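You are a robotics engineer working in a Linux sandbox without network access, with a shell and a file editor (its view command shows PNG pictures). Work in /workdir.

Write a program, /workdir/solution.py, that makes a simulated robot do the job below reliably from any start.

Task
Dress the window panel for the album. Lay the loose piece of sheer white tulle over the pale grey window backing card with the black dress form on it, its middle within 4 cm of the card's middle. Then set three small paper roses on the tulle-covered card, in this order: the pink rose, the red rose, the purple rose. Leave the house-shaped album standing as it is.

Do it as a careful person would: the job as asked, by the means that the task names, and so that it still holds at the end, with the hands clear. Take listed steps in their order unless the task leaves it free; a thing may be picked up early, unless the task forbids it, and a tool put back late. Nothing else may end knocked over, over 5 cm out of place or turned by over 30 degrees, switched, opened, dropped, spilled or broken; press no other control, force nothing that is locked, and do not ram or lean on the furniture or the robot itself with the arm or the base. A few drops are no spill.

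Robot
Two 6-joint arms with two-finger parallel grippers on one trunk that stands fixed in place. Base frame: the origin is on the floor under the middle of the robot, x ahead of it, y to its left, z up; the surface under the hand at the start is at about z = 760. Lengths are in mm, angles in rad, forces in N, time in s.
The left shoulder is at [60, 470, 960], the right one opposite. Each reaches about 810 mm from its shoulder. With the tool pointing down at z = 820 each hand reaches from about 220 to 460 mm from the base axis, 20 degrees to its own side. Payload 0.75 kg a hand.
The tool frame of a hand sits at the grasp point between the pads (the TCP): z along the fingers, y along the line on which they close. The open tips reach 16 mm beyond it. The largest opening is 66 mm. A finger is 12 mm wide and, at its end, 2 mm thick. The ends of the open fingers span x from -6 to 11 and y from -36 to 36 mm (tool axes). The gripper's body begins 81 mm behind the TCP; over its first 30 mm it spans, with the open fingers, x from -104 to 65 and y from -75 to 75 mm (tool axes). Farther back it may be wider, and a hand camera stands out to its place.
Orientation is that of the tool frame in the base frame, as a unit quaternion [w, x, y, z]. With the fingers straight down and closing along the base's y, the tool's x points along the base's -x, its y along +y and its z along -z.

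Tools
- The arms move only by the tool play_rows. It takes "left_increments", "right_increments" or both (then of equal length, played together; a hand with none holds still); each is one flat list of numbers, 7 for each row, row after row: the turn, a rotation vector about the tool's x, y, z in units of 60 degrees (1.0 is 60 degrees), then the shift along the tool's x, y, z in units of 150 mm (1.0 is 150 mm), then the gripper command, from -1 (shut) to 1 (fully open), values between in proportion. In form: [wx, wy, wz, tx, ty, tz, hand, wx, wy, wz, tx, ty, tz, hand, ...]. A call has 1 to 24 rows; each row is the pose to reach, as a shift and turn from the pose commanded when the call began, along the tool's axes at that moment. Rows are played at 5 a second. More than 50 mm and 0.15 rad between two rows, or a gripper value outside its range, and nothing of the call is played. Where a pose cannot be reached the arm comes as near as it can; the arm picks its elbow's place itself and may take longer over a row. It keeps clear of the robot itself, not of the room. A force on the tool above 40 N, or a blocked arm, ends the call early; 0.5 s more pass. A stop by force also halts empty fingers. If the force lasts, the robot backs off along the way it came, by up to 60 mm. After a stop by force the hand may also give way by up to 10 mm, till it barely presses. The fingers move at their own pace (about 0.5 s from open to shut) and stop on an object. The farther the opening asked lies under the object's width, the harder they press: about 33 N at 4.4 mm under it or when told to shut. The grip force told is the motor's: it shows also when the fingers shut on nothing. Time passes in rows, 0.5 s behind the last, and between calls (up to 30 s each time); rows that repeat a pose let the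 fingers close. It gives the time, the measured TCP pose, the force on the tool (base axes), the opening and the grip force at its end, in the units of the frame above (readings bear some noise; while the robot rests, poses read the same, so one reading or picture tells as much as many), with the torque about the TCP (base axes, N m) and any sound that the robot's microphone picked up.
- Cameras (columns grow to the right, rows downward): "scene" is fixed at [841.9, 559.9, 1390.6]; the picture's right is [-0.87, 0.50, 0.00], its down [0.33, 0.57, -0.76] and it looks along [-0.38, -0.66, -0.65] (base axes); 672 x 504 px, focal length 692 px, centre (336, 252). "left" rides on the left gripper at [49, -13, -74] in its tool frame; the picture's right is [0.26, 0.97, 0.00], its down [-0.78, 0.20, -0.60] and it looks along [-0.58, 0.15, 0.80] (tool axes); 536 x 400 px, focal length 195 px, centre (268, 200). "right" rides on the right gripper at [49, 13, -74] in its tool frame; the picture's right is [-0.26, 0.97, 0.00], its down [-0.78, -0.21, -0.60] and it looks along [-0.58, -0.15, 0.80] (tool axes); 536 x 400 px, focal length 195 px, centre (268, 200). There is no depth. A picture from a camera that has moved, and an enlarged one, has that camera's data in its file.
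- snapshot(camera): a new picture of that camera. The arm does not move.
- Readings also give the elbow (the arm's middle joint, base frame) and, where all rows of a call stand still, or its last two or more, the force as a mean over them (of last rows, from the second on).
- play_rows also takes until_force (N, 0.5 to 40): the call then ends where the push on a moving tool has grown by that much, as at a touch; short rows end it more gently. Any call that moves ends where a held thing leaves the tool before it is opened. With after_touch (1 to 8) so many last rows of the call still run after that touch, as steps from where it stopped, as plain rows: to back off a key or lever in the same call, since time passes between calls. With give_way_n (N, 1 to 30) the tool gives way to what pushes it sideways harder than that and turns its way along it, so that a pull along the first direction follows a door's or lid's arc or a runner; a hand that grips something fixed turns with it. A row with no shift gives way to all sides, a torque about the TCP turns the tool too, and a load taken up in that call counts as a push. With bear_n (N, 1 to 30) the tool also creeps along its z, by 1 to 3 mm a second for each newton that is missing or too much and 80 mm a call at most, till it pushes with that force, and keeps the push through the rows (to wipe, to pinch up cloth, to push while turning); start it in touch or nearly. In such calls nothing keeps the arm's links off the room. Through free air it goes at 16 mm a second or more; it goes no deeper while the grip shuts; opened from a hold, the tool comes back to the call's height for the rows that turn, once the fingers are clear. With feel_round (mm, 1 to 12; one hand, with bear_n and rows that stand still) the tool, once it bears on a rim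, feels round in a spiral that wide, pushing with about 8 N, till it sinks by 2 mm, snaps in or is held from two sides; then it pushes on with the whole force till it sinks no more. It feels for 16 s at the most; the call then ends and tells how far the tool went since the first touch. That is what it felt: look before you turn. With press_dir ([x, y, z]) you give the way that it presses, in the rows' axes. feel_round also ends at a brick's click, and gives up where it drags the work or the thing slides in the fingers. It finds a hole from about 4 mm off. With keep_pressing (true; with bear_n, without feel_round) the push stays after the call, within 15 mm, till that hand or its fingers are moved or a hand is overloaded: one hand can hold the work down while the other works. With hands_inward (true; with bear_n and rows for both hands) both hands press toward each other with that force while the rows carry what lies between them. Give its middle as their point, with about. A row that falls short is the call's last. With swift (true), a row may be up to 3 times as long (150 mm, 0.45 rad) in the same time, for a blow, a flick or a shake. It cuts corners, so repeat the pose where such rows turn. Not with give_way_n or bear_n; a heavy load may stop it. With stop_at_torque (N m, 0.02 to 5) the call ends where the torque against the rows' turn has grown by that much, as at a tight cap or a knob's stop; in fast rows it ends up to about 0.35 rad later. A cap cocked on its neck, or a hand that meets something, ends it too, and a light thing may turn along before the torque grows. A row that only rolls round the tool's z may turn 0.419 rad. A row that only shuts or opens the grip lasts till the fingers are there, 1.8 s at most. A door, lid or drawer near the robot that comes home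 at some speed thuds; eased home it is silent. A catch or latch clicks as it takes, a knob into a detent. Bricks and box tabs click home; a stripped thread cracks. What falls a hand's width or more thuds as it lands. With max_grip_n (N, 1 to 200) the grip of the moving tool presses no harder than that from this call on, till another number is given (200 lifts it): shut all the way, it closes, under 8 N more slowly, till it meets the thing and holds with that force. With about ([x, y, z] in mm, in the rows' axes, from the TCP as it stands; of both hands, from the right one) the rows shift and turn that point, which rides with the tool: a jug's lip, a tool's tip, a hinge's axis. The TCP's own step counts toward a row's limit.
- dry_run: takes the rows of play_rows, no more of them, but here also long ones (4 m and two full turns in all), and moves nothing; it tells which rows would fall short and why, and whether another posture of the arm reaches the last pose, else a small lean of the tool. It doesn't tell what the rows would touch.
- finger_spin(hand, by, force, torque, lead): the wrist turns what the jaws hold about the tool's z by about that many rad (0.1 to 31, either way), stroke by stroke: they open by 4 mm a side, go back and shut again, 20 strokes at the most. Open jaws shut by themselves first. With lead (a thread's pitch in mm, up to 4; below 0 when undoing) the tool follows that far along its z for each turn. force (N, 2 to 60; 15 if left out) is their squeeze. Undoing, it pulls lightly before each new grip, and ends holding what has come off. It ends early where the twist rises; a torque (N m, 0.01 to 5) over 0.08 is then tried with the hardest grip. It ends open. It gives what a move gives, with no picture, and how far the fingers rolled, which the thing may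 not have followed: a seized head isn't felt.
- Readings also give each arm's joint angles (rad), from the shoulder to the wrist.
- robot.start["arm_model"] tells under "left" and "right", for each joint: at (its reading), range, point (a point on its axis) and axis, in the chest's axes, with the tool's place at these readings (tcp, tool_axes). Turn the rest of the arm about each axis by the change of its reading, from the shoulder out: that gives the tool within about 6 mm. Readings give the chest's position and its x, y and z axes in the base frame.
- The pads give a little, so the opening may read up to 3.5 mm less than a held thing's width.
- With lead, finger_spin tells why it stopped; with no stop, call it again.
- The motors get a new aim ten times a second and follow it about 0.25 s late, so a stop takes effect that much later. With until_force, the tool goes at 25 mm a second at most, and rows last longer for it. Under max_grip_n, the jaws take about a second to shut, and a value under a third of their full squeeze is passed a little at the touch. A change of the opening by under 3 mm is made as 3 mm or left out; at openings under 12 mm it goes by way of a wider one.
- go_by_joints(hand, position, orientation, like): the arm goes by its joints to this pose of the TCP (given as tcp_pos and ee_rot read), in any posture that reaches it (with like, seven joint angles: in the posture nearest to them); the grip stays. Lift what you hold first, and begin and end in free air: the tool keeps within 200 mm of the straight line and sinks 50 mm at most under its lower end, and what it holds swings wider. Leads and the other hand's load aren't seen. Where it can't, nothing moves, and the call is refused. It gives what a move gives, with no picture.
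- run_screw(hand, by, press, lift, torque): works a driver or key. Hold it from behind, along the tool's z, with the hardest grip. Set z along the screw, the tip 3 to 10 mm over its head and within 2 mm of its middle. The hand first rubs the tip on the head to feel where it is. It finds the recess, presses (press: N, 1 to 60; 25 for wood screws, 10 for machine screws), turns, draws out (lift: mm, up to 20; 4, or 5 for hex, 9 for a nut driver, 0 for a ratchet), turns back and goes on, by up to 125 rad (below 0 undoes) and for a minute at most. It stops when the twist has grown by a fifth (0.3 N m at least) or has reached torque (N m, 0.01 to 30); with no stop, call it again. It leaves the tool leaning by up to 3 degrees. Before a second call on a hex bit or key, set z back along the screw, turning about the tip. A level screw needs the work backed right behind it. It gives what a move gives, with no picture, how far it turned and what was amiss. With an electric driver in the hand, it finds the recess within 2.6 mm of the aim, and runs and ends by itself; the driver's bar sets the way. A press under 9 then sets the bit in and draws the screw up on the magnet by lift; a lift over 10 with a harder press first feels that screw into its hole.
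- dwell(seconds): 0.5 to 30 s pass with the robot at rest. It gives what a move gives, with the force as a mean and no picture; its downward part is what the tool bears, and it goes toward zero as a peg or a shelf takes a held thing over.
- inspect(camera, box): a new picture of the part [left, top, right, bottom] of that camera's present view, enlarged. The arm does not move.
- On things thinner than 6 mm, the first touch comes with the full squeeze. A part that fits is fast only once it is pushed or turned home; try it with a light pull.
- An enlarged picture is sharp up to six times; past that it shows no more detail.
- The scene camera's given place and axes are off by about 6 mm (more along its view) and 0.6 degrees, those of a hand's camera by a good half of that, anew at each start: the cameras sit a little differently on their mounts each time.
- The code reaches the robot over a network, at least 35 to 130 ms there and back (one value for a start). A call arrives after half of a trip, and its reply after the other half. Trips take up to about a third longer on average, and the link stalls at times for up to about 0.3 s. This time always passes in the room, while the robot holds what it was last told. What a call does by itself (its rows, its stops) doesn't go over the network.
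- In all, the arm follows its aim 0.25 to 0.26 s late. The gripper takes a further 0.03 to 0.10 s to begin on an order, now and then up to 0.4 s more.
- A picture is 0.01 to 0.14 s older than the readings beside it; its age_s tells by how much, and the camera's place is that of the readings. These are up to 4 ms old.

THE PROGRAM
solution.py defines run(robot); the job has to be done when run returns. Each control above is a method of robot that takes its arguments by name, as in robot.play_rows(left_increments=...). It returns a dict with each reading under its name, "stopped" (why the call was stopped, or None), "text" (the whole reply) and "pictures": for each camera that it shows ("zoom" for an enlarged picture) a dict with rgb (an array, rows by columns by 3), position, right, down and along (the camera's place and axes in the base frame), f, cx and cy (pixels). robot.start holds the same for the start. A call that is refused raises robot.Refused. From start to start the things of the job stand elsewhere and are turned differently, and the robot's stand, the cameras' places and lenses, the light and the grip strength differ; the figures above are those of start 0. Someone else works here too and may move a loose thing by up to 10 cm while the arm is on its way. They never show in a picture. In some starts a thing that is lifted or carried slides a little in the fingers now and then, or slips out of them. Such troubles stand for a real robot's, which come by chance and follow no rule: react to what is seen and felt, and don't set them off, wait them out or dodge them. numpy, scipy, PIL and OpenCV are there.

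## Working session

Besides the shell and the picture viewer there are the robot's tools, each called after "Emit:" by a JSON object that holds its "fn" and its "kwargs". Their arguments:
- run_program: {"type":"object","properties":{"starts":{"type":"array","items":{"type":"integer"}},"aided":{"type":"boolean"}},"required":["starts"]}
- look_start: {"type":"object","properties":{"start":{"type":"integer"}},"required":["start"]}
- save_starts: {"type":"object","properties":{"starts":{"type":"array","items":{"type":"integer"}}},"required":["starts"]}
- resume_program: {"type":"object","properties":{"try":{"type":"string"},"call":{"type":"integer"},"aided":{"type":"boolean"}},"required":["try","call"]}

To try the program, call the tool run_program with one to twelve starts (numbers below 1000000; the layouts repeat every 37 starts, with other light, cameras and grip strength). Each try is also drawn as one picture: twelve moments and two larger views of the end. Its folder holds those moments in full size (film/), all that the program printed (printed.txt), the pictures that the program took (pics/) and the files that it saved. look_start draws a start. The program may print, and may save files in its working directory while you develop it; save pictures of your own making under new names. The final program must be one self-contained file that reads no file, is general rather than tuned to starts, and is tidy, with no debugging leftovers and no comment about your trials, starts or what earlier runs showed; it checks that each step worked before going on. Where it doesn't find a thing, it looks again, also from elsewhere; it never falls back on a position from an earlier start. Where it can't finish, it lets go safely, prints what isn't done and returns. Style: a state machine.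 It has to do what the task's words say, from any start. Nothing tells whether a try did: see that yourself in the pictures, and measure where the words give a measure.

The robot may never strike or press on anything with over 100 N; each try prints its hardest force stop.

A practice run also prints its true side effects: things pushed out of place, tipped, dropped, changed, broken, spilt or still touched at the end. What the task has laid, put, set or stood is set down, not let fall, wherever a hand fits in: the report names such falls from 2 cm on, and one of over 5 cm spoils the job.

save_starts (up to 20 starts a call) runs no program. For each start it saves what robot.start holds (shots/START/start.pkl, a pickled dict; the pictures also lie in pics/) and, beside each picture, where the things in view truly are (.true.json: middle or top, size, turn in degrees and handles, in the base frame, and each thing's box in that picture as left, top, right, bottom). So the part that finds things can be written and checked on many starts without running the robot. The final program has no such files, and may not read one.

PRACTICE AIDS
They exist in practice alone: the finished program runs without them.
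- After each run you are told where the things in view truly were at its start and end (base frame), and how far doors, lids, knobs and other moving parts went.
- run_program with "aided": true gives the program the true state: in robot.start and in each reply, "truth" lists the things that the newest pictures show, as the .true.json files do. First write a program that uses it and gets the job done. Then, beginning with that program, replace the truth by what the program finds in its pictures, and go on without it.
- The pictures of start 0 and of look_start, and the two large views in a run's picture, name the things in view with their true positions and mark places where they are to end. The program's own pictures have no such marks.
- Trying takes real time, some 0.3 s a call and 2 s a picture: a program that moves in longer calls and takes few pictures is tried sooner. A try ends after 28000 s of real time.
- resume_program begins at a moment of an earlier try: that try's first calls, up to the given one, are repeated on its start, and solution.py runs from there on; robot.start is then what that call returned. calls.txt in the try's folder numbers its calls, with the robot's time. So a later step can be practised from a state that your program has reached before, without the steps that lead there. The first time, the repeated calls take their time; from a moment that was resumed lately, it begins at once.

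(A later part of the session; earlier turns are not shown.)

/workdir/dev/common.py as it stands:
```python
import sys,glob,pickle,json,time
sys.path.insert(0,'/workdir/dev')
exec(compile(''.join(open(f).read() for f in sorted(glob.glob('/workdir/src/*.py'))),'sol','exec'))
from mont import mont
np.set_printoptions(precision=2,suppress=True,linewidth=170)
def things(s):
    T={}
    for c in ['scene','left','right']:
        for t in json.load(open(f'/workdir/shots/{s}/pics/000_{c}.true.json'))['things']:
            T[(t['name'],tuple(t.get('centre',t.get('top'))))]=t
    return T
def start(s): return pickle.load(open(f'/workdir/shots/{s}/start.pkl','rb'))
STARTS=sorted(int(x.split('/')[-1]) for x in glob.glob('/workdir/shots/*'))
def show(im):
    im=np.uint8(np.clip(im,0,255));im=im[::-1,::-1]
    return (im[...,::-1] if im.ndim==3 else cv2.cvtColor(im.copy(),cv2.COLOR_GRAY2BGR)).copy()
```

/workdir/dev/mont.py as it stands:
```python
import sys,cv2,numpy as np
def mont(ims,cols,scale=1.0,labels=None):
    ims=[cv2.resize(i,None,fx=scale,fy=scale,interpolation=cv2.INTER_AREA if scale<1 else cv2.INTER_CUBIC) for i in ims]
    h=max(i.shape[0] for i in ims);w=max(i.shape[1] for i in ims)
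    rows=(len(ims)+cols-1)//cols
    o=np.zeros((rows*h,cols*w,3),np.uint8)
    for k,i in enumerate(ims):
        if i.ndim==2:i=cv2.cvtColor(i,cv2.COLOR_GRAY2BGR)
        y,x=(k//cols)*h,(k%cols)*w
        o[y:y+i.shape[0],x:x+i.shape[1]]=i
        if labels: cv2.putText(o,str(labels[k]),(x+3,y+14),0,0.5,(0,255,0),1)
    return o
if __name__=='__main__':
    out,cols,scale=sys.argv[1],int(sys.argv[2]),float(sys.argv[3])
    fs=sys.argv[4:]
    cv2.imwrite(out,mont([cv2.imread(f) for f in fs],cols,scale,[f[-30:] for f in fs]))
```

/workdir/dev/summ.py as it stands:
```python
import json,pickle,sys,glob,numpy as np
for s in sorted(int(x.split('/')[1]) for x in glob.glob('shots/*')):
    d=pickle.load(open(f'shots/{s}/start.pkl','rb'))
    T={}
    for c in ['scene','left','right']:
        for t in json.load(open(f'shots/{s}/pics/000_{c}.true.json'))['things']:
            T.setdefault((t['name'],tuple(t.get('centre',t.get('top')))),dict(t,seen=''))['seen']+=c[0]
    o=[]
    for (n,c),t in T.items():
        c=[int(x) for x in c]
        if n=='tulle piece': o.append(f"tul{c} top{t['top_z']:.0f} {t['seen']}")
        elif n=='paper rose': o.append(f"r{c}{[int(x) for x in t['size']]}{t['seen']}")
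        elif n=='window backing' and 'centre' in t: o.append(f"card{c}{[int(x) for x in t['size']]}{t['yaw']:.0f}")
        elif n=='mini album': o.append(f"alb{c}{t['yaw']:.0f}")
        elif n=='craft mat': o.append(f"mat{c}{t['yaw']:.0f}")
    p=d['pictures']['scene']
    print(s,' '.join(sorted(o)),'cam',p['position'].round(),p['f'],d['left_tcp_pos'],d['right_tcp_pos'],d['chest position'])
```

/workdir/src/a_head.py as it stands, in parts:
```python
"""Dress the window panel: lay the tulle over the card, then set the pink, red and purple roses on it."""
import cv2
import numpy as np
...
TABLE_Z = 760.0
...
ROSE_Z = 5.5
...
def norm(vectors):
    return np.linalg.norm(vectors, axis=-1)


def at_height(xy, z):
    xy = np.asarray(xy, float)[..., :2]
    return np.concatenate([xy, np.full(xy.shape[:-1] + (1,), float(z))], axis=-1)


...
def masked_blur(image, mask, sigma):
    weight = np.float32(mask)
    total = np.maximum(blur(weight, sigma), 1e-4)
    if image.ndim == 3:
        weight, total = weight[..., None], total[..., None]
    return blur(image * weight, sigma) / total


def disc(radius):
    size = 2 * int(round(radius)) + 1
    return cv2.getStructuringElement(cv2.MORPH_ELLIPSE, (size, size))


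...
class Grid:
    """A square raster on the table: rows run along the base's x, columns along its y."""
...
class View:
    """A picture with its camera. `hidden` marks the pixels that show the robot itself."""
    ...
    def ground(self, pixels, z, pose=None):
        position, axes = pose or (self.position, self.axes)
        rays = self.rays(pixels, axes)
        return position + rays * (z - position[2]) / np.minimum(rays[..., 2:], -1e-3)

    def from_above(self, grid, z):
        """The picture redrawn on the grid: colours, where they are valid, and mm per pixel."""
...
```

View /workdir/start0/pics/000_scene.png

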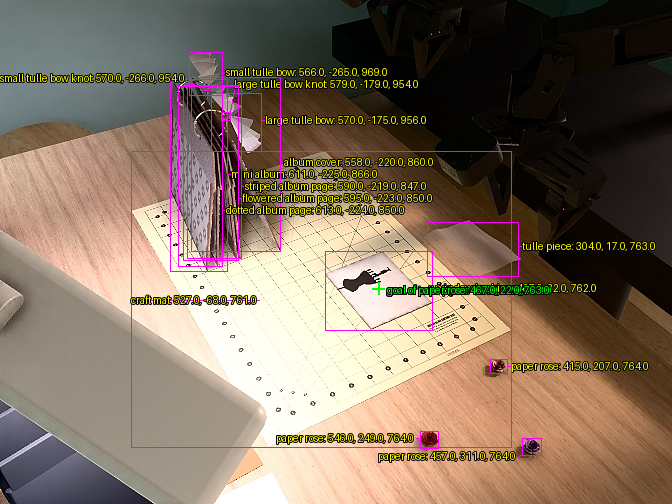

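```bash
cd /workdir; cat dev/e5.py; python dev/summ.py | head -45; cat shots/0/pics/000_scene.true.json | head -c 2500; ls runs/008_start21 runs/008_start21/pics | head -50
```

```text
def dry(robot,a,tip,R):
    o,F=a.aim;rows=[]
    for p in (at_height(tip,930),np.array(tip,float)):
        p=p-R@TIP;rows+=list(np.r_[turn_vector(F.T@R)/(np.pi/3),(p-o)@F/150,0.3])
    return robot.dry_run(left_increments=[float(x) for x in rows])
def run(robot):
    robot=Spy(robot);a=Arm(robot,'left');E=Eyes(robot,a);V=[];D=[]
    V.append(E.zoom([130,560],90))
    rng=np.random.default_rng(1)
    while len(D)<450:
        tip=[rng.uniform(60,290),rng.uniform(150,760),762];h=rng.uniform(-3.14,3.14);l=rng.uniform(-.5,.9)
        if tip[0]<150 and tip[1]<590: continue
        R=tool_axes(h,l);q=a.linkage.joints(tip-R@TIP,R)
        if abs(q[5])>2.9 or abs(q[3])>2 or not .2<q[4]<2.15 or q[2]>2.85: continue
        d=dry(robot,a,tip,R);D.append((tip,h,l,d['text']))
    note(d.keys())
    for tip,h,l in(([300,620,900],60,0),([290,700,830],150,15),([260,700,800],190,25)):
        ok=a.move(tip,tool_axes(np.radians(h),np.radians(l)));note(ok,robot.last['text'] if not ok else '',a.joints)
        V.append(E.hand());note([t['centre'] for t in robot.last['truth'] if t['name']=='paper rose'])
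        if not ok: break
    pickle.dump([v.__dict__ for v in V],open('views.pkl','wb'));pickle.dump(D,open('dry.pkl','wb'))
0 alb[611, -225, 866]-86 card[467, 22, 762][118, 94, 2]-90 mat[527, -68, 761]-90 r[415, 207, 764][21, 20, 8]slr r[457, 311, 764][21, 20, 8]slr r[546, 249, 764][21, 20, 8]slr tul[304, 17, 763] top766 slr cam [ 842.  560. 1391.] 692.4 [383.6, 164.8, 943.3] [329.8, -129.1, 1000.0] [0.1, 0.1, 959.9]
1 alb[626, -254, 866]63 card[467, -28, 762][118, 94, 2]-90 mat[527, -118, 761]-90 r[395, 247, 764][21, 20, 8]slr r[411, 131, 764][21, 20, 8]slr r[576, 232, 764][21, 20, 8]slr tul[304, -33, 763] top766 slr cam [ 990. -171. 1576.] 692.4 [328.1, 132.7, 1005.7] [376.2, -182.1, 1015.9] [-0.1, 0.1, 960.0]
2 alb[606, 344, 866]34 card[315, 416, 762][118, 94, 2]-45 mat[421, 395, 761]-45 r[81, 730, 764][21, 20, 8]slr tul[203, 298, 763] top766 slr cam [ 261. 1078. 1647.] 692.4 [362.0, 414.6, 975.9] [500.1, -469.9, 970.6] [0.0, 0.2, 960.0]
3 alb[632, -172, 866]58 card[467, 22, 762][118, 94, 2]-90 mat[527, -68, 761]-90 r[406, 295, 764][21, 20, 8]slr r[472, 304, 764][21, 20, 8]slr r[607, 309, 764][21, 20, 8]slr tul[304, 17, 763] top766 slr cam [ 786.  516. 1519.] 621.1 [388.9, 152.0, 957.4] [335.5, -112.6, 987.0] [0.1, -0.0, 960.1]
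4 alb[630, -195, 866]53 card[467, 22, 762][118, 94, 2]-90 mat[527, -68, 761]-90 r[296, 250, 764][21, 20, 8]slr r[388, 286, 764][21, 20, 8]slr r[573, 373, 764][21, 20, 8]slr tul[304, 17, 763] top766 slr cam [ 901. -392. 1557.] 624.8 [470.4, 272.0, 945.8] [401.9, -113.5, 951.5] [0.1, -0.0, 960.0]
5 alb[567, -279, 866]-63 card[467, -28, 762][118, 94, 2]-90 mat[527, -118, 761]-90 r[254, 207, 764][21, 20, 8]slr r[438, 252, 764][21, 20, 8]slr r[513, 131, 764][21, 20, 8]slr tul[304, -33, 763] top766 slr cam [ 692.  357. 1601.] 680.6 [383.4, 165.8, 964.5] [377.0, -179.8, 978.2] [-0.0, -0.1, 959.9]
6 alb[606, -212, 866]180 card[467, -78, 762][118, 94, 2]-90 mat[527, -168, 761]-90 r[407, 132, 764][21, 20, 8]slr r[409, 279, 764][21, 20, 8]slr r[625, 90, 764][21, 20, 8]slr tul[304, -83, 763] top766 slr cam [ 693.  702. 1306.] 692.4 [350.4, 50.6, 984.6] [371.4, -192.0, 996.5] [0.0, 0.1, 960.2]
7 alb[378, -567, 866]-8 card[416, -315, 762][118, 94, 2]-135 mat[395, -421, 761]-135 r[404, -127, 764][21, 20, 8]slr r[580, -75, 764][21, 20, 8]slr r[736, -213, 764][21, 20, 8]slr tul[298, -203, 763] top766 slr cam [ 949.  591. 1530.] 692.4 [288.6, -17.9, 935.5] [286.2, -390.9, 983.0] [0.2, -0.1, 959.9]
8 alb[552, -241, 866]-44 mat[527, -68, 761]-90 r[311, 179, 764][21, 20, 8]slr r[383, 349, 764][21, 20, 8]slr r[635, 291, 764][21, 20, 8]slr tul[304, 17, 763] top766 slr cam [ 759. -662. 1372.] 692.4 [327.7, 134.3, 1027.9] [385.4, -161.0, 966.8] [0.1, 0.1, 960.0]
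9 alb[557, -236, 866]-148 card[467, 22, 762][118, 94, 2]-90 mat[527, -68, 761]-90 r[287, 333, 764][21, 20, 8]slr r[387, 241, 764][21, 20, 8]slr r[568, 312, 764][21, 20, 8]slr tul[304, 17, 763] top766 slr cam [ 804.  646. 1357.] 658.7 [314.3, 163.5, 1040.4] [389.8, -149.8, 942.9] [-0.1, 0.1, 960.0]
10 alb[553, -286, 866]-138 card[467, -28, 762][118, 94, 2]-90 mat[527, -118, 761]-90 r[411, 258, 764][21, 20, 8]slr r[466, 258, 764][21, 20, 8]slr r[660, 227, 764][21, 20, 8]slr tul[304, -33, 763] top766 slr cam [ 793. -407. 1607.] 587.1 [394.1, 140.3, 939.0] [323.7, -143.2, 1023.9] [-0.1, -0.0, 960.1]
11 alb[561, -200, 866]-124 mat[527, -68, 761]-90 r[322, 127, 764][21, 20, 8]slr r[408, 325, 764][21, 20, 8]slr r[650, 285, 764][21, 20, 8]slr tul[304, 17, 763] top766 slr cam [ 852.  367. 1558.] 579.4 [457.4, 274.2, 940.2] [391.8, -144.2, 943.6] [0.1, -0.3, 960.0]
12 alb[624, -32, 866]22 card[467, 72, 762][118, 94, 2]-90 mat[527, -18, 761]-90 r[357, 374, 764][21, 20, 8]slr r[405, 282, 764][21, 20, 8]slr r[523, 289, 764][21, 20, 8]slr tul[304, 67, 763] top766 slr cam [ 861.  695. 1362.] 692.4 [418.9, 306.3, 1020.0] [347.0, -66.2, 963.0] [0.2, 0.1, 959.9]
13 alb[626, -208, 866]49 card[467, 22, 762][118, 94, 2]-90 mat[527, -68, 761]-90 r[326, 228, 764][21, 20, 8]slr r[339, 111, 764][21, 20, 8]slr r[633, 219, 764][21, 20, 8]slr tul[304, 17, 763] top766 slr cam [ 957. -133. 1584.] 643.6 [420.1, 218.7, 972.1] [395.0, -136.7, 956.4] [0.0, -0.2, 960.1]
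14 alb[298, -552, 866]59 card[416, -315, 762][118, 94, 2]-135 mat[395, -421, 761]-135 r[552, -78, 764][21, 20, 8]slr r[600, -120, 764][21, 20, 8]slr r[740, -252, 764][21, 20, 8]slr tul[298, -203, 763] top766 slr cam [ 560.  319. 1460.] 610.8 [285.3, -46.8, 912.3] [405.9, -444.2, 1008.8] [-0.0, 0.1, 960.0]
15 alb[529, -200, 866]20 card[467, 22, 762][118, 94, 2]-90 mat[527, -68, 761]-90 r[343, 167, 764][21, 20, 8]slr r[388, 292, 764][21, 20, 8]slr r[514, 346, 764][21, 20, 8]slr tul[304, 17, 763] top766 slr cam [ 978.  420. 1418.] 673.8 [381.9, 170.8, 985.3] [400.9, -118.1, 940.7] [-0.0, -0.0, 959.8]
16 alb[607, -309, 866]161 card[467, -28, 762][118, 94, 2]-90 mat[527, -118, 761]-90 r[363, 275, 764][21, 20, 8]slr r[478, 306, 764][21, 20, 8]slr r[589, 214, 764][21, 20, 8]slr tul[304, -33, 763] top766 slr cam [ 994.  579. 1849.] 692.4 [330.1, 128.1, 1025.7] [354.0, -222.6, 974.8] [0.1, -0.1, 960.1]
17 alb[624, -279, 866]-60 card[467, -28, 762][118, 94, 2]-90 mat[527, -118, 761]-90 r[381, 166, 764][21, 20, 8]slr r[443, 296, 764][21, 20, 8]slr r[643, 186, 764][21, 20, 8]slr tul[304, -33, 763] top766 slr cam [ 690.  670. 1377.] 652.2 [388.0, 154.8, 940.7] [386.8, -158.3, 959.6] [-0.0, -0.0, 960.0]
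18 alb[621, -271, 866]-173 card[467, 22, 762][118, 94, 2]-90 mat[527, -68, 761]-90 r[472, 281, 764][21, 20, 8]slr r[475, 362, 764][21, 20, 8]slr r[548, 220, 764][21, 20, 8]slr tul[304, 17, 763] top766 slr cam [ 862. -658. 1332.] 692.4 [410.8, 216.7, 955.0] [397.2, -129.8, 963.4] [-0.2, -0.1, 960.1]
19 alb[659, -123, 866]-100 card[467, 22, 762][118, 94, 2]-90 mat[527, -68, 761]-90 r[342, 284, 764][21, 20, 8]slr r[356, 199, 764][21, 20, 8]slr r[594, 240, 764][21, 20, 8]slr tul[304, 17, 763] top766 slr cam [ 809.  364. 1576.] 659.3 [411.4, 173.8, 941.2] [395.5, -132.3, 940.5] [0.3, -0.1, 960.0]
20 alb[624, -146, 866]48 card[467, 72, 762][118, 94, 2]-90 mat[527, -18, 761]-90 r[255, 252, 764][21, 20, 8]slr r[416, 406, 764][21, 20, 8]slr r[587, 381, 764][21, 20, 8]slr tul[304, 67, 763] top766 slr cam [ 827.  519. 1582.] 606.8 [336.9, 248.1, 1034.0] [342.3, -88.3, 990.4] [0.0, 0.0, 959.9]
21 alb[645, -120, 865]94 card[467, 22, 762][118, 94, 2]-90 mat[527, -68, 761]-90 r[340, 215, 764][21, 20, 8]slr r[397, 228, 764][21, 20, 8]slr r[568, 324, 764][21, 20, 8]slr tul[304, 17, 763] top766 slr cam [ 571. 1068. 1486.] 692.4 [419.9, 255.5, 992.6] [340.9, -94.9, 988.5] [0.1, -0.1, 959.9]
22 alb[512, -246, 866]-160 r[272, 211, 764][21, 20, 8]slr r[445, 264, 764][21, 20, 8]slr r[611, 216, 764][21, 20, 8]slr tul[304, 17, 763] top766 slr cam [1025.   78. 1458.] 653.9 [372.6, 189.6, 954.7] [387.5, -156.9, 970.1] [0.0, -0.2, 960.0]
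23 alb[517, -255, 865]13 card[467, 22, 762][118, 94, 2]-90 mat[527, -68, 761]-90 r[310, 268, 764][21, 20, 8]slr r[395, 334, 764][21, 20, 8]slr r[540, 374, 764][21, 20, 8]slr tul[304, 17, 763] top766 slr cam [ 730.  612. 1471.] 540.4 [375.6, 183.1, 939.5] [321.2, -149.1, 1042.5] [-0.1, -0.0, 960.0]
24 alb[531, -235, 866]-62 card[467, 22, 762][118, 94, 2]-90 mat[527, -68, 761]-90 r[254, 206, 764][21, 20, 8]slr r[480, 340, 764][21, 20, 8]slr r[611, 241, 764][21, 20, 8]slr tul[304, 17, 763] top766 slr cam [ 908. -476. 1436.] 692.4 [374.9, 184.7, 1008.8] [394.1, -138.4, 952.9] [-0.2, -0.0, 960.1]
25 alb[604, -233, 866]-121 card[467, 22, 762][118, 94, 2]-90 r[377, 290, 764][21, 20, 8]slr r[382, 200, 764][21, 20, 8]slr r[612, 216, 764][21, 20, 8]slr tul[304, 17, 763] top766 slr cam [ 606. -541. 1579.] 664.9 [318.7, 154.9, 1042.4] [319.8, -151.6, 1031.4] [0.0, -0.0, 960.0]
26 alb[542, -119, 866]168 card[467, 72, 762][118, 94, 2]-90 mat[527, -18, 761]-90 r[387, 299, 764][21, 20, 8]slr r[460, 407, 764][21, 20, 8]slr r[633, 340, 764][21, 20, 8]slr tul[304, 67, 763] top766 slr cam [ 819.  604. 1459.] 564.3 [410.2, 283.2, 961.6] [333.9, -116.8, 1036.8] [-0.1, 0.1, 960.1]
27 alb[618, -126, 866]-163 card[467, 22, 762][118, 94, 2]-90 mat[527, -68, 761]-90 r[417, 217, 764][21, 20, 8]slr r[439, 274, 764][21, 20, 8]slr r[611, 319, 764][21, 20, 8]slr tul[304, 17, 763] top766 slr cam [ 907.  509. 1455.] 589.3 [374.8, 184.5, 955.4] [334.2, -116.5, 1027.4] [-0.1, -0.2, 959.9]
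28 alb[527, -234, 866]122 card[467, 22, 762][118, 94, 2]-90 r[360, 183, 764][21, 20, 8]slr r[376, 327, 764][21, 20, 8]slr r[522, 205, 764][21, 20, 8]slr tul[304, 17, 763] top766 slr cam [ 856.  366. 1543.] 678.2 [383.4, 165.9, 941.7] [383.6, -166.3, 941.1] [0.1, -0.0, 960.2]
29 alb[625, -136, 866]143 card[467, 22, 762][118, 94, 2]-90 mat[527, -68, 761]-90 r[404, 221, 764][21, 20, 8]slr r[445, 265, 764][21, 20, 8]slr r[641, 332, 764][21, 20, 8]slr tul[304, 17, 763] top766 slr cam [ 928.  626. 1857.] 692.4 [386.0, 161.0, 981.6] [328.8, -131.4, 1020.3] [0.1, 0.2, 959.9]
30 alb[623, -119, 866]-11 mat[527, -68, 761]-90 r[348, 326, 764][21, 20, 8]slr r[455, 282, 764][21, 20, 8]slr r[643, 268, 764][21, 20, 8]slr tul[304, 17, 763] top766 slr cam [ 931.  -66. 1581.] 612.5 [380.4, 174.0, 980.6] [381.7, -170.6, 977.4] [0.0, 0.0, 960.1]
31 alb[570, -192, 866]-140 card[467, 72, 762][118, 94, 2]-90 mat[527, -18, 761]-90 r[389, 254, 764][21, 20, 8]slr r[412, 385, 764][21, 20, 8]slr r[536, 266, 764][21, 20, 8]slr tul[304, 67, 763] top766 slr cam [ 982.  651. 1828.] 692.4 [364.6, 204.8, 979.3] [278.5, -81.3, 1044.9] [0.0, 0.1, 960.1]
32 alb[527, 423, 866]-146 card[315, 416, 762][118, 94, 2]-45 mat[421, 395, 761]-45 r[203, 698, 764][21, 20, 8]slr r[210, 540, 764][21, 20, 8]slr tul[203, 298, 763] top766 slr cam [ 890. -415. 1697.] 692.4 [313.4, 441.4, 959.1] [499.7, -469.5, 952.8] [-0.1, 0.4, 960.0]
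33 alb[604, -203, 866]-161 card[467, 72, 762][118, 94, 2]-90 mat[527, -18, 761]-90 r[287, 324, 764][21, 20, 8]slr r[329, 296, 764][21, 20, 8]slr r[515, 338, 764][21, 20, 8]slr tul[304, 67, 763] top766 slr cam [ 994.  352. 1510.] 612.0 [394.1, 272.6, 944.7] [338.8, -103.6, 997.1] [0.0, -0.0, 959.8]
34 alb[629, -189, 866]90 card[467, 22, 762][118, 94, 2]-90 mat[527, -68, 761]-90 r[328, 372, 764][21, 20, 8]slr r[395, 291, 764][21, 20, 8]slr r[541, 187, 764][21, 20, 8]slr tul[304, 17, 763] top766 slr cam [ 763. -576. 1422.] 692.4 [425.5, 214.1, 937.1] [324.4, -141.9, 991.2] [-0.0, -0.2, 960.0]
35 alb[616, -231, 866]-66 card[467, -28, 762][118, 94, 2]-90 mat[527, -118, 761]-90 r[279, 270, 764][21, 20, 8]slr r[339, 159, 764][21, 20, 8]slr r[550, 343, 764][21, 20, 8]slr tul[304, -33, 763] top766 slr cam [1042. -120. 1559.] 636.9 [342.9, 89.9, 1018.0] [316.2, -159.8, 1045.3] [-0.2, 0.1, 960.2]
36 alb[544, -230, 866]-5 card[467, -28, 762][118, 94, 2]-90 mat[527, -118, 761]-90 r[450, 201, 764][21, 20, 8]slr r[451, 323, 764][21, 20, 8]slr r[517, 300, 764][21, 20, 8]slr tul[304, -33, 763] top766 slr cam [ 943.  332. 1496.] 675.7 [392.4, 143.5, 968.4] [373.8, -186.6, 949.7] [0.0, 0.1, 959.9]
37 alb[611, -225, 866]-86 card[467, 22, 762][118, 94, 2]-90 mat[527, -68, 761]-90 r[415, 207, 764][21, 20, 8]slr r[457, 311, 764][21, 20, 8]slr r[546, 249, 764][21, 20, 8]slr tul[304, 17, 763] top766 slr cam [1000.  -50. 1551.] 645.7 [371.6, 191.3, 985.6] [333.0, -120.3, 1044.5] [0.1, 0.1, 960.0]
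39 alb[606, 344, 866]34 card[315, 416, 762][118, 94, 2]-45 mat[421, 395, 761]-45 r[81, 730, 764][21, 20, 8]slr tul[203, 298, 763] top766 slr cam [ 284.  942. 1782.] 692.4 [356.6, 374.3, 1011.3] [498.9, -469.9, 907.9] [0.1, -0.1, 960.3]
76 alb[606, 344, 866]34 card[315, 416, 762][118, 94, 2]-45 mat[421, 395, 761]-45 r[81, 730, 764][21, 20, 8]slr tul[203, 298, 763] top766 slr cam [ 249. 1039. 1690.] 692.4 [342.4, 465.8, 976.9] [499.4, -469.9, 971.6] [-0.1, -0.1, 960.0]
{"time_s": 0.0, "things": [{"name": "tulle piece", "centre": [304.0, 17.0, 763.0], "corners": [[348.0, -36.0, 760.0], [340.0, 71.0, 760.0], [258.0, 71.0, 760.0], [266.0, -36.0, 760.0]], "top_z": 766.0, "own_corners": [[258.0, 71.0, 760.0], [266.0, -36.0, 760.0], [348.0, -36.0, 760.0], [340.0, 71.0, 760.0]], "lies_open": 1.0, "box": [427, 222, 518, 276]}, {"name": "window backing", "top": [467.0, 22.0, 763.0], "size": [116.0, 92.0], "yaw": -92.0}, {"name": "paper rose", "centre": [415.0, 207.0, 764.0], "size": [21.0, 20.0, 8.0], "yaw": 115.0, "tilt": 0, "foot_top_z": [760.0, 768.0], "box": [490, 359, 507, 373]}, {"name": "paper rose", "centre": [546.0, 249.0, 764.0], "size": [21.0, 20.0, 8.0], "yaw": 24.0, "tilt": 0, "foot_top_z": [760.0, 768.0], "box": [420, 431, 438, 448]}, {"name": "paper rose", "centre": [457.0, 311.0, 764.0], "size": [21.0, 20.0, 8.0], "yaw": -127.0, "tilt": 0, "foot_top_z": [760.0, 768.0], "box": [522, 438, 541, 455]}, {"name": "mini album", "centre": [611.0, -225.0, 866.0], "size": [227.0, 93.0, 209.0], "yaw": -86.0, "tilt": 0, "foot_top_z": [761.0, 970.0], "box": [170, 79, 227, 271]}, {"name": "large tulle bow", "centre": [570.0, -175.0, 956.0], "corners": [[573.0, -228.0, 957.0], [579.0, -125.0, 950.0], [557.0, -122.0, 951.0], [566.0, -233.0, 946.0]], "top_z": 979.0, "own_corners": [[566.0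, -233.0, 946.0], [568.0, -162.0, 978.0], [565.0, -146.0, 923.0], [573.0, -121.0, 932.0]], "lies_open": 0.31, "box": [211, 93, 261, 151]}, {"name": "window backing", "centre": [467.0, 22.0, 762.0], "size": [118.0, 94.0, 2.0], "yaw": -90.0, "tilt": 0, "foot_top_z": [761.0, 763.0], "box": [325, 251, 432, 330]}, {"name": "large tulle bow knot", "centre": [579.0, -179.0, 954.0], "moves": "turns", "axis": [0.11, 0.99, 0.0], "pivot": [606.0, -120.0, 947.0], "now": -0.1, "shut_open": [0.0, 188.0], "box": [221, 112, 230, 120]}, {"name": "small tulle bow", "centre": [566.0, -265.0, 969.0], "corners": [[589.0, -238.0, 985.0], [555.0, -232.0, 966.0], [560.0, -306.0, 953.0], [576.0, -306.0, 982.0]], "top_z": 1000.0, "own_corners": [[558.0, -241.0, 995.0], [560.0, -262.0, 999.0], [558.0, -286.0, 994.0], [559.0, -231.0, 987.0]], "lies_open": 0.23, "box": [189, 52, 222, 95]}, {"name": "small tulle bow knot", "centre": [570.0, -266.0, 954.0], "moves": "turns", "axis": [0.11, 0.99, 0.0], "pivot": [606.0, -120.0, 947.0], "now": -0.0, "shut_open": [0.0, 188.0], "box": [203, 83, 211, 90]}, {"name": "album cover", "centre": [558.0, -220.0, 860.0], "handles": [[535.0, runs/008_start21:
calls.txt
film
film.png
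log.txt
pics
printed.txt
solution.py
views.pkl

runs/008_start21/pics:
000_left.json
000_left.png
000_right.json
000_right.png
000_scene.json
000_scene.png
003_zoom.json
003_zoom.png
006_left.json
006_left.png
009_left.json
009_left.png
011_left.json
011_left.png
014_left.json
014_left.png
019_left.json
019_left.png
022_left.json
022_left.png
024_zoom.json
024_zoom.png
029_left.json
029_left.png
030_zoom.json
030_zoom.png
034_left.json
034_left.png
037_left.json
037_left.png
039_zoom.json
039_zoom.png
044_left.json
044_left.png
045_zoom.json
045_zoom.png
049_left.json
049_left.png
052_left.json
```

```bash
cd /workdir; cat > dev/t_rose0.py <<'E'
from common import *
ims=[];lab=[]
for s in STARTS:
    st=start(s);v=View(st['pictures']['scene'])
    T=[t for t in json.load(open(f'shots/{s}/pics/000_scene.true.json'))['things'] if t['name']=='paper rose']
    row=[]
    for t in T:
        b=t['box'];p=v.ground([(b[0]+b[2])/2-.5,(b[1]+b[3])/2-.5],765)
        g=Grid(p,24,1.0);c,va,_=v.from_above(g,765);row.append(show(c))
    while len(row)<3:row.append(np.zeros((49,49,3),np.uint8))
    ims.append(np.hstack(row));lab.append(s)
cv2.imwrite('dev/m1.png',mont(ims,5,1.6,lab))
E
python dev/t_rose0.py; python - <<'E'
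import pickle
d=pickle.load(open('/workdir/runs/006_start21/log.pkl','rb'));print(type(d),len(d));print([ (x.keys() if isinstance(x,dict) else [type(y) if not isinstance(y,str) else y for y in x]) for x in d[:3]])
E
```

```text
<class 'list'> 73
[dict_keys(['stopped', 'clock', 'left_tcp_pos', 'left_ee_rot', 'left_force', 'left_torque', 'left_gripper_width', 'left_grasp_force', 'left_joint angles', 'left_elbow', 'right_tcp_pos', 'right_ee_rot', 'right_force', 'right_torque', 'right_gripper_width', 'right_grasp_force', 'right_joint angles', 'right_elbow', 'chest position', 'chest axes', 'truth', 'pictures', 'arm_model', 'cp', 'cR', 'tag']), dict_keys(['stopped', 'clock', 'left_tcp_pos', 'left_ee_rot', 'left_force', 'left_torque', 'left_gripper_width', 'left_grasp_force', 'left_joint angles', 'left_elbow', 'right_tcp_pos', 'right_ee_rot', 'right_force', 'right_torque', 'right_gripper_width', 'right_grasp_force', 'right_joint angles', 'right_elbow', "left joints allow a turn about the tool's z of", 'chest position', 'chest axes', 'truth', 'pictures', 'cp', 'cR', 'tag']), dict_keys(['stopped', 'taken', 'truth', 'pictures', 'cp', 'cR', 'tag'])]
```

View /workdir/dev/m1.png

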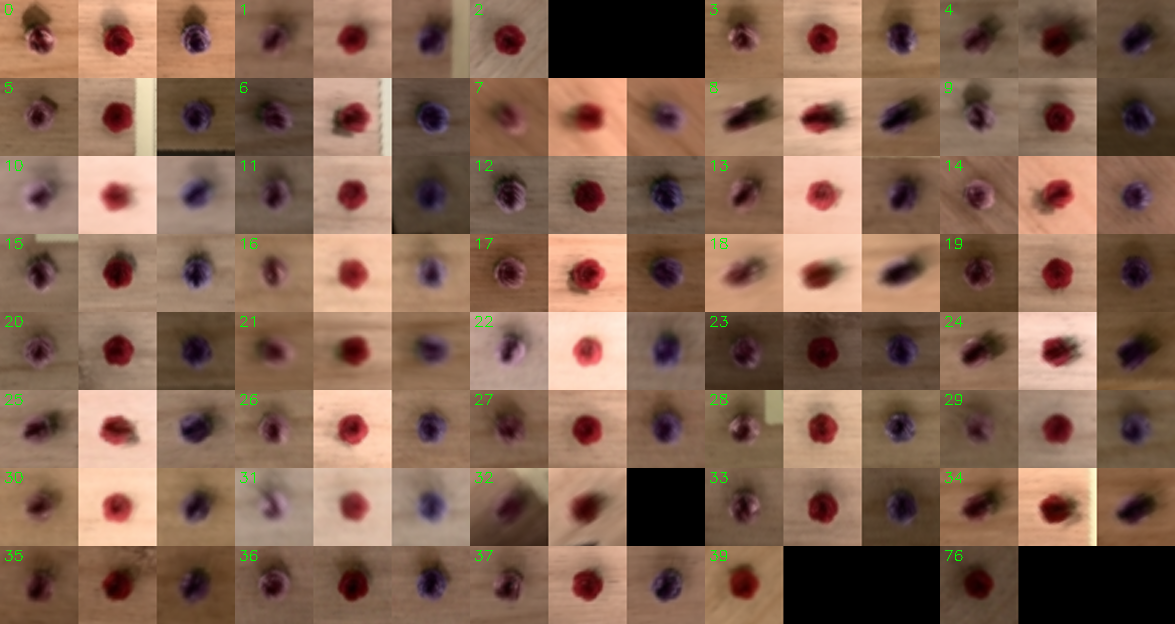

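```bash
cd /workdir; cat > dev/t_rose1.py <<'E'
from common import *
import matplotlib
E
python -c "import matplotlib" 2>&1; cat > dev/t_rose1.py <<'E'
from common import *
R=[]
for s in STARTS:
  st=start(s)
  for cam in ('scene','left','right'):
    v=View(st['pictures'][cam])
    allr=[t for t in json.load(open(f'shots/{s}/pics/000_scene.true.json'))['things'] if t['name']=='paper rose']
    T=[t for t in json.load(open(f'shots/{s}/pics/000_{cam}.true.json'))['things'] if t['name']=='paper rose' and 'box' in t]
    for t in T:
        k=[a['centre'] for a in allr].index(t['centre'])
        if len(allr)==1:k=1
        b=t['box'];p=v.ground([(b[0]+b[2])/2-.5,(b[1]+b[3])/2-.5],765)
        g=Grid(p,24,1.0);c,va,co=v.from_above(g,765);r=norm(g.xy-p[:2])
        if not va.all():continue
        a=c[r<7].mean(0);bg=np.median(c[(r>16)&(r<23)],0)
        R.append((s,cam!='scene',k,*a,*bg,co.mean()))
R=np.array(R);print(len(R),R[:,1].sum())
def plot(X,Y,lo,hi):
    im=np.full((500,500,3),255,np.uint8)
    f=lambda x,y:(int((x-lo[0])/(hi[0]-lo[0])*500),int(500-(y-lo[1])/(hi[1]-lo[1])*500))
    for g in np.arange(-2,3,.25):
        cv2.line(im,f(g,lo[1]),f(g,hi[1]),(220,)*3 if g else (0,0,0));cv2.line(im,f(lo[0],g),f(hi[0],g),(220,)*3 if g else (0,0,0))
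    for x,y,r in zip(X,Y,R):cv2.circle(im,f(x,y),3,[(200,120,255),(0,0,200),(200,0,80)][int(r[2])],1 if r[1] else -1)
    return im
a=np.log(R[:,3:6]+8);b=np.log(R[:,6:9]+8);d=a-b
cv2.imwrite('dev/m1.png',np.hstack([plot(a[:,0]-a[:,1],a[:,2]-a[:,1],(-.25,-.5),(2,1)),plot(d[:,0]-d[:,1],d[:,2]-d[:,1],(-.5,-.25),(1.75,1.25))]))
E
python dev/t_rose1.py
```

```text
Traceback (most recent call last):
  File "<string>", line 1, in <module>
    import matplotlib
ModuleNotFoundError: No module named 'matplotlib'
214 101.0
```

View /workdir/dev/m1.png

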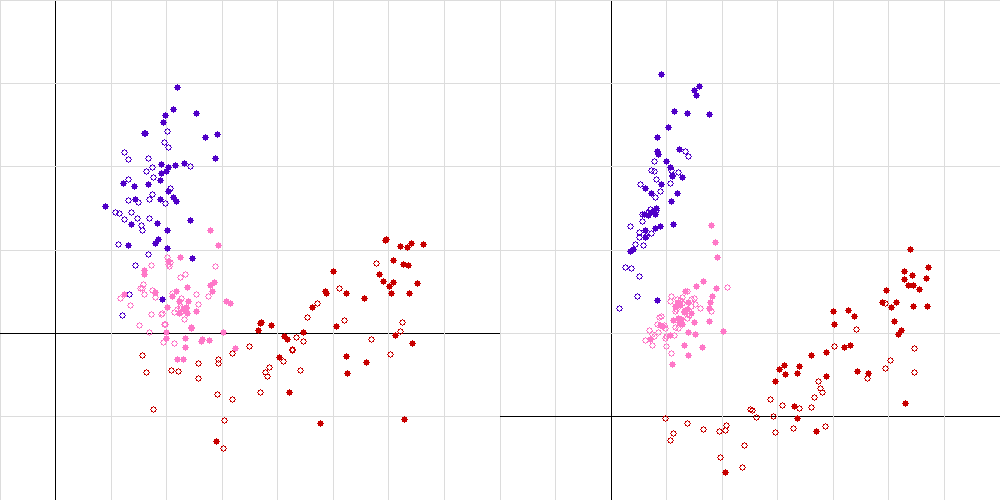

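```bash
cd /workdir; cat > src/d_rose.py <<'E'


# ---------------------------------------------------------------- finding the roses

Blossom = namedtuple("Blossom", "place strength warmth ground_warmth")


def tints(colours):
    """How magenta and how warm colours are, whatever their brightness."""
    red, green, blue = np.moveaxis(np.log(colours + 10.0), -1, 0)
    return (red + blue) / 2 - green, red - blue


def find_blossoms(view, near, reach, surface=TABLE_Z):
    """Rose-sized spots that are more magenta than the table round them, the strongest first."""
    grid = Grid(near, reach + 25, 2.0)
    colours, valid, _ = view.from_above(grid, surface + ROSE_Z)
    magenta = tints(masked_blur(colours, valid, 1.0))[0]
    middle = masked_blur(magenta, valid, 2.0)
    contrast = np.float32((middle - masked_blur(magenta, valid, 7.0)) * valid)
    peaks = (contrast > 0.04) & (contrast == cv2.dilate(contrast, disc(6))) & (norm(grid.xy - near[:2]) < reach)
    found = (measure_blossom(view, place, surface) for place in grid.xy[peaks])
    blossoms = []
    for blossom in sorted(filter(None, found), key=lambda blossom: -blossom.strength):
        if all(norm(blossom.place - other.place) > 14 for other in blossoms):
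            blossoms.append(blossom)
    return blossoms


def measure_blossom(view, place, surface):
    grid = Grid(place, 34, 0.8)
    colours, valid, coarseness = view.from_above(grid, surface + ROSE_Z)
    magenta, warmth = tints(masked_blur(colours, valid, 1.5))
    sight = at_height(place, surface) - view.position
    along = sight[:2] / max(norm(sight[:2]), 1e-6)
    smear = min(2.5 * norm(sight[:2]) / abs(sight[2]), 8.0)
    for _ in range(5):
        offset = grid.xy - place
        radius = norm(offset - np.clip(offset @ along, -smear, smear)[..., None] * along)
        heart, rim = (radius < 6) & valid, (radius > 15) & (radius < 21) & valid
        if heart.sum() < 0.6 * (radius < 6).sum() or rim.sum() < 200:
            return None
        ground, busy_ground = np.percentile(magenta[rim], [40, 72])
        body = np.clip((magenta - ground) / max(magenta[heart].mean() - ground, 1e-3) * 4 - 1, 0, 1)
        body *= valid & (radius < 13)
        place = place + (offset * body[..., None]).sum(axis=(0, 1)) / max(body.sum(), 1.0)
    strength = magenta[heart].mean() - busy_ground
    if strength < 0.1 or body.sum() * grid.step ** 2 < 150:
        return None
    return Blossom(place, strength, tints(colours[heart].mean(axis=0))[1], np.median(warmth[rim]))
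E
sed -i 's/^import cv2$/from collections import namedtuple\n\nimport cv2/; /least_squares/d' src/a_head.py
cat > dev/t_rose2.py <<'E'
from common import *
for s in STARTS:
    st=start(s);v=View(st['pictures']['scene'])
    T=[t for t in json.load(open(f'shots/{s}/pics/000_scene.true.json'))['things'] if t['name']=='paper rose']
    P=[v.ground([(t['box'][0]+t['box'][2])/2-.5,(t['box'][1]+t['box'][3])/2-.5],765)[:2] for t in T]
    card=[k[1] for k in things(s) if k[0]=='window backing'][0]
    t0=time.time();B=find_blossoms(v,np.array(card[:2],float),520);t1=time.time()-t0
    good=[];bad=[]
    for b in B:
        d=[norm(b.place-p) for p in P];k=int(np.argmin(d))
        if d[k]<12:good.append((k,'%d:%.2f/%.2f/%.0f'%(k,b.strength,b.warmth-b.ground_warmth,d[k])))
        else:bad.append('(%.0f,%.0f)%.2f/%.2f'%(*b.place,b.strength,b.warmth-b.ground_warmth))
    print(s,'%.1fs'%t1,'MISS' if len(good)<len(P) else '',*[g[1] for g in sorted(good)],'|',*bad[:4],len(bad))
E
python dev/t_rose2.py
```

```text
0 0.3s  0:0.32/0.05/1 1:0.74/0.80/1 2:0.39/-0.43/0 | (217,-31)0.16/-0.48 (529,-230)0.16/-0.31 (524,-275)0.11/-0.15 (168,-246)0.10/-0.06 4
1 0.2s  0:0.30/0.00/0 1:0.68/0.80/0 2:0.49/-0.37/1 | (639,-233)0.13/0.12 (605,-283)0.13/0.07 (623,-257)0.12/0.13 3
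2 0.3s  0:0.80/0.84/0 | (732,578)0.17/0.30 1
3 0.3s  0:0.30/0.02/1 1:0.75/0.89/0 2:0.51/-0.43/1 | (875,-24)0.22/-0.12 (852,-0)0.21/-0.12 (71,-152)0.14/-0.47 (872,-3)0.14/-0.06 6
4 0.4s  0:0.32/0.11/2 1:0.50/0.83/1 2:0.43/-0.48/1 | (855,185)0.58/-0.20 (879,172)0.38/-0.32 (830,187)0.18/-0.06 (872,203)0.16/-0.12 7
5 0.3s  0:0.34/-0.01/1 1:0.79/1.03/0 2:0.53/-0.59/1 | (900,-57)0.43/-0.15 (494,-414)0.18/0.13 (505,-449)0.16/0.09 (483,-379)0.15/0.03 8
6 0.2s  0:0.42/-0.11/1 1:0.49/0.65/1 2:0.54/-0.56/1 | (880,-340)0.47/0.61 (878,-389)0.41/0.52 (915,-270)0.35/-0.17 (918,-288)0.23/-0.16 7
7 0.5s  0:0.26/-0.06/2 1:0.46/0.69/1 2:0.31/-0.40/2 | (650,-710)0.23/0.32 (613,-740)0.18/0.15 (584,-769)0.12/0.33 3
8 0.3s  0:0.23/0.10/2 1:0.46/0.63/3 2:0.35/-0.37/3 | (885,-71)0.27/0.26 (885,-144)0.25/0.28 (818,293)0.20/0.20 (841,356)0.11/-0.08 6
9 0.2s  0:0.26/-0.03/1 1:0.75/0.84/1 2:0.50/-0.76/1 | (603,-475)0.12/0.18 1
10 0.3s  0:0.24/-0.06/0 1:0.42/0.61/2 2:0.33/-0.38/1 | (890,121)0.61/-0.22 (886,102)0.48/-0.23 (915,133)0.32/-0.13 (865,135)0.21/-0.09 6
11 0.4s  0:0.35/-0.05/1 1:0.65/0.73/0 2:0.48/-0.61/0 | (888,-70)0.25/0.69 (849,11)0.22/-0.13 2
12 0.2s  0:0.34/-0.06/1 1:0.78/0.82/1 2:0.44/-0.55/1 | 0
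13 0.3s  0:0.29/0.03/0 1:0.42/0.59/0 2:0.46/-0.35/1 | (481,-301)0.13/0.54 (155,-166)0.10/0.05 2
14 0.5s  0:0.32/-0.06/0 1:0.59/0.64/1 2:0.41/-0.42/1 | (563,-745)0.25/0.08 (674,-653)0.25/-0.09 (600,-709)0.18/-0.03 (647,-667)0.14/-0.07 9
15 0.2s  0:0.30/-0.01/1 1:0.74/0.93/0 2:0.36/-0.41/1 | (153,-324)0.25/-0.42 (217,-341)0.20/-0.58 (280,-443)0.11/-0.33 3
16 0.4s  0:0.24/0.02/0 1:0.51/0.69/1 2:0.30/-0.40/1 | (632,-506)0.17/0.50 (168,-85)0.13/-0.19 (192,-352)0.13/-0.57 (957,-82)0.13/0.56 4
17 0.3s  0:0.38/-0.04/0 1:0.62/0.71/1 2:0.56/-0.57/1 | (901,-296)0.12/0.50 (480,-57)0.12/0.22 (500,-57)0.11/0.21 (530,-522)0.11/-0.02 4
18 0.2s  0:0.19/0.10/2 1:0.19/0.56/4 2:0.23/-0.13/1 | 0
19 0.4s  0:0.45/-0.01/0 1:0.81/0.91/1 2:0.62/-0.58/1 | (859,5)0.26/-0.11 (833,34)0.25/0.03 2
20 0.4s  0:0.34/0.00/0 1:0.83/0.94/1 2:0.60/-0.57/0 | (861,50)0.22/-0.18 (901,-37)0.19/0.80 (871,37)0.19/-0.11 (-8,15)0.11/-0.02 4
21 0.3s  0:0.28/-0.06/2 1:0.55/0.79/1 2:0.36/-0.40/2 | (928,-152)0.33/-0.15 (887,-170)0.23/0.51 (944,-146)0.11/-0.03 (889,-278)0.10/0.22 4
22 0.3s  0:0.24/-0.05/1 1:0.42/0.63/0 2:0.48/-0.46/1 | (276,-352)0.20/0.17 (344,-336)0.11/0.31 (431,-323)0.11/0.09 3
23 0.3s  0:0.46/-0.18/1 1:0.79/0.76/0 2:0.56/-0.61/1 | (890,-50)0.41/-0.16 (921,206)0.32/0.21 (899,-78)0.19/-0.10 (853,194)0.13/0.08 5
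24 0.3s  0:0.30/0.15/3 1:0.52/0.70/1 2:0.56/-0.45/2 | (826,220)0.25/0.51 (319,-97)0.18/0.17 (386,-208)0.15/0.04 (348,-92)0.12/0.01 7
25 0.3s  0:0.29/0.09/1 1:0.40/0.74/1 2:0.41/-0.35/1 | (914,221)0.40/-0.26 (895,194)0.37/-0.19 (904,253)0.17/-0.12 (871,-280)0.15/0.52 6
26 0.4s  0:0.32/0.00/0 1:0.61/0.70/0 2:0.43/-0.47/1 | (584,-394)0.22/0.26 (353,-299)0.16/0.43 (608,-357)0.10/-0.03 3
27 0.4s  0:0.36/0.05/0 1:0.84/0.92/0 2:0.48/-0.45/1 | (501,-338)0.16/0.38 (589,-330)0.16/0.42 (230,171)0.12/-0.20 (484,-8)0.10/0.16 4
28 0.3s  0:0.30/0.01/0 1:0.59/0.82/0 2:0.37/-0.44/1 | (478,-454)0.13/0.24 1
29 0.4s  0:0.30/-0.06/1 1:0.79/0.86/0 2:0.41/-0.52/1 | (611,-312)0.19/0.17 (652,-356)0.17/0.27 (898,-160)0.16/0.42 (516,-197)0.10/0.34 4
30 0.3s  0:0.26/0.10/0 1:0.47/0.66/1 2:0.37/-0.35/0 | (836,144)0.53/0.10 1
31 0.2s  0:0.20/-0.06/1 1:0.44/0.60/1 2:0.28/-0.39/1 | (970,6)0.19/0.57 (484,-355)0.14/0.37 2
32 0.5s  0:0.36/0.07/1 1:0.36/0.59/2 | (823,490)0.39/0.20 (812,501)0.38/0.26 (766,548)0.35/0.48 (733,581)0.28/0.78 11
33 0.2s  0:0.32/0.04/1 1:0.71/0.88/0 2:0.44/-0.56/1 | (515,-355)0.24/0.60 (467,-368)0.20/0.52 (429,-369)0.19/0.44 (549,-349)0.15/0.19 6
34 0.3s  0:0.33/0.17/1 1:0.43/0.85/2 2:0.37/-0.29/2 | 0
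35 0.2s  0:0.36/0.11/1 1:0.63/0.92/0 2:0.44/-0.47/2 | (482,-297)0.12/0.08 (490,-331)0.12/0.07 2
36 0.6s  0:0.37/0.08/1 1:0.71/0.95/1 2:0.47/-0.45/1 | (331,-446)0.25/0.37 (488,-40)0.16/0.10 (471,-40)0.15/0.09 (188,-288)0.15/-0.45 7
37 0.3s  0:0.29/0.09/0 1:0.68/0.91/0 2:0.38/-0.39/1 | 0
39 0.4s  0:0.64/1.19/1 | (592,677)0.42/-0.19 (412,-25)0.13/-0.37 (314,-43)0.13/-0.48 (391,136)0.12/-0.25 7
76 0.6s  0:0.66/0.94/1 | (693,651)0.29/0.50 (608,683)0.20/-0.19 (401,337)0.14/-0.19 3
```

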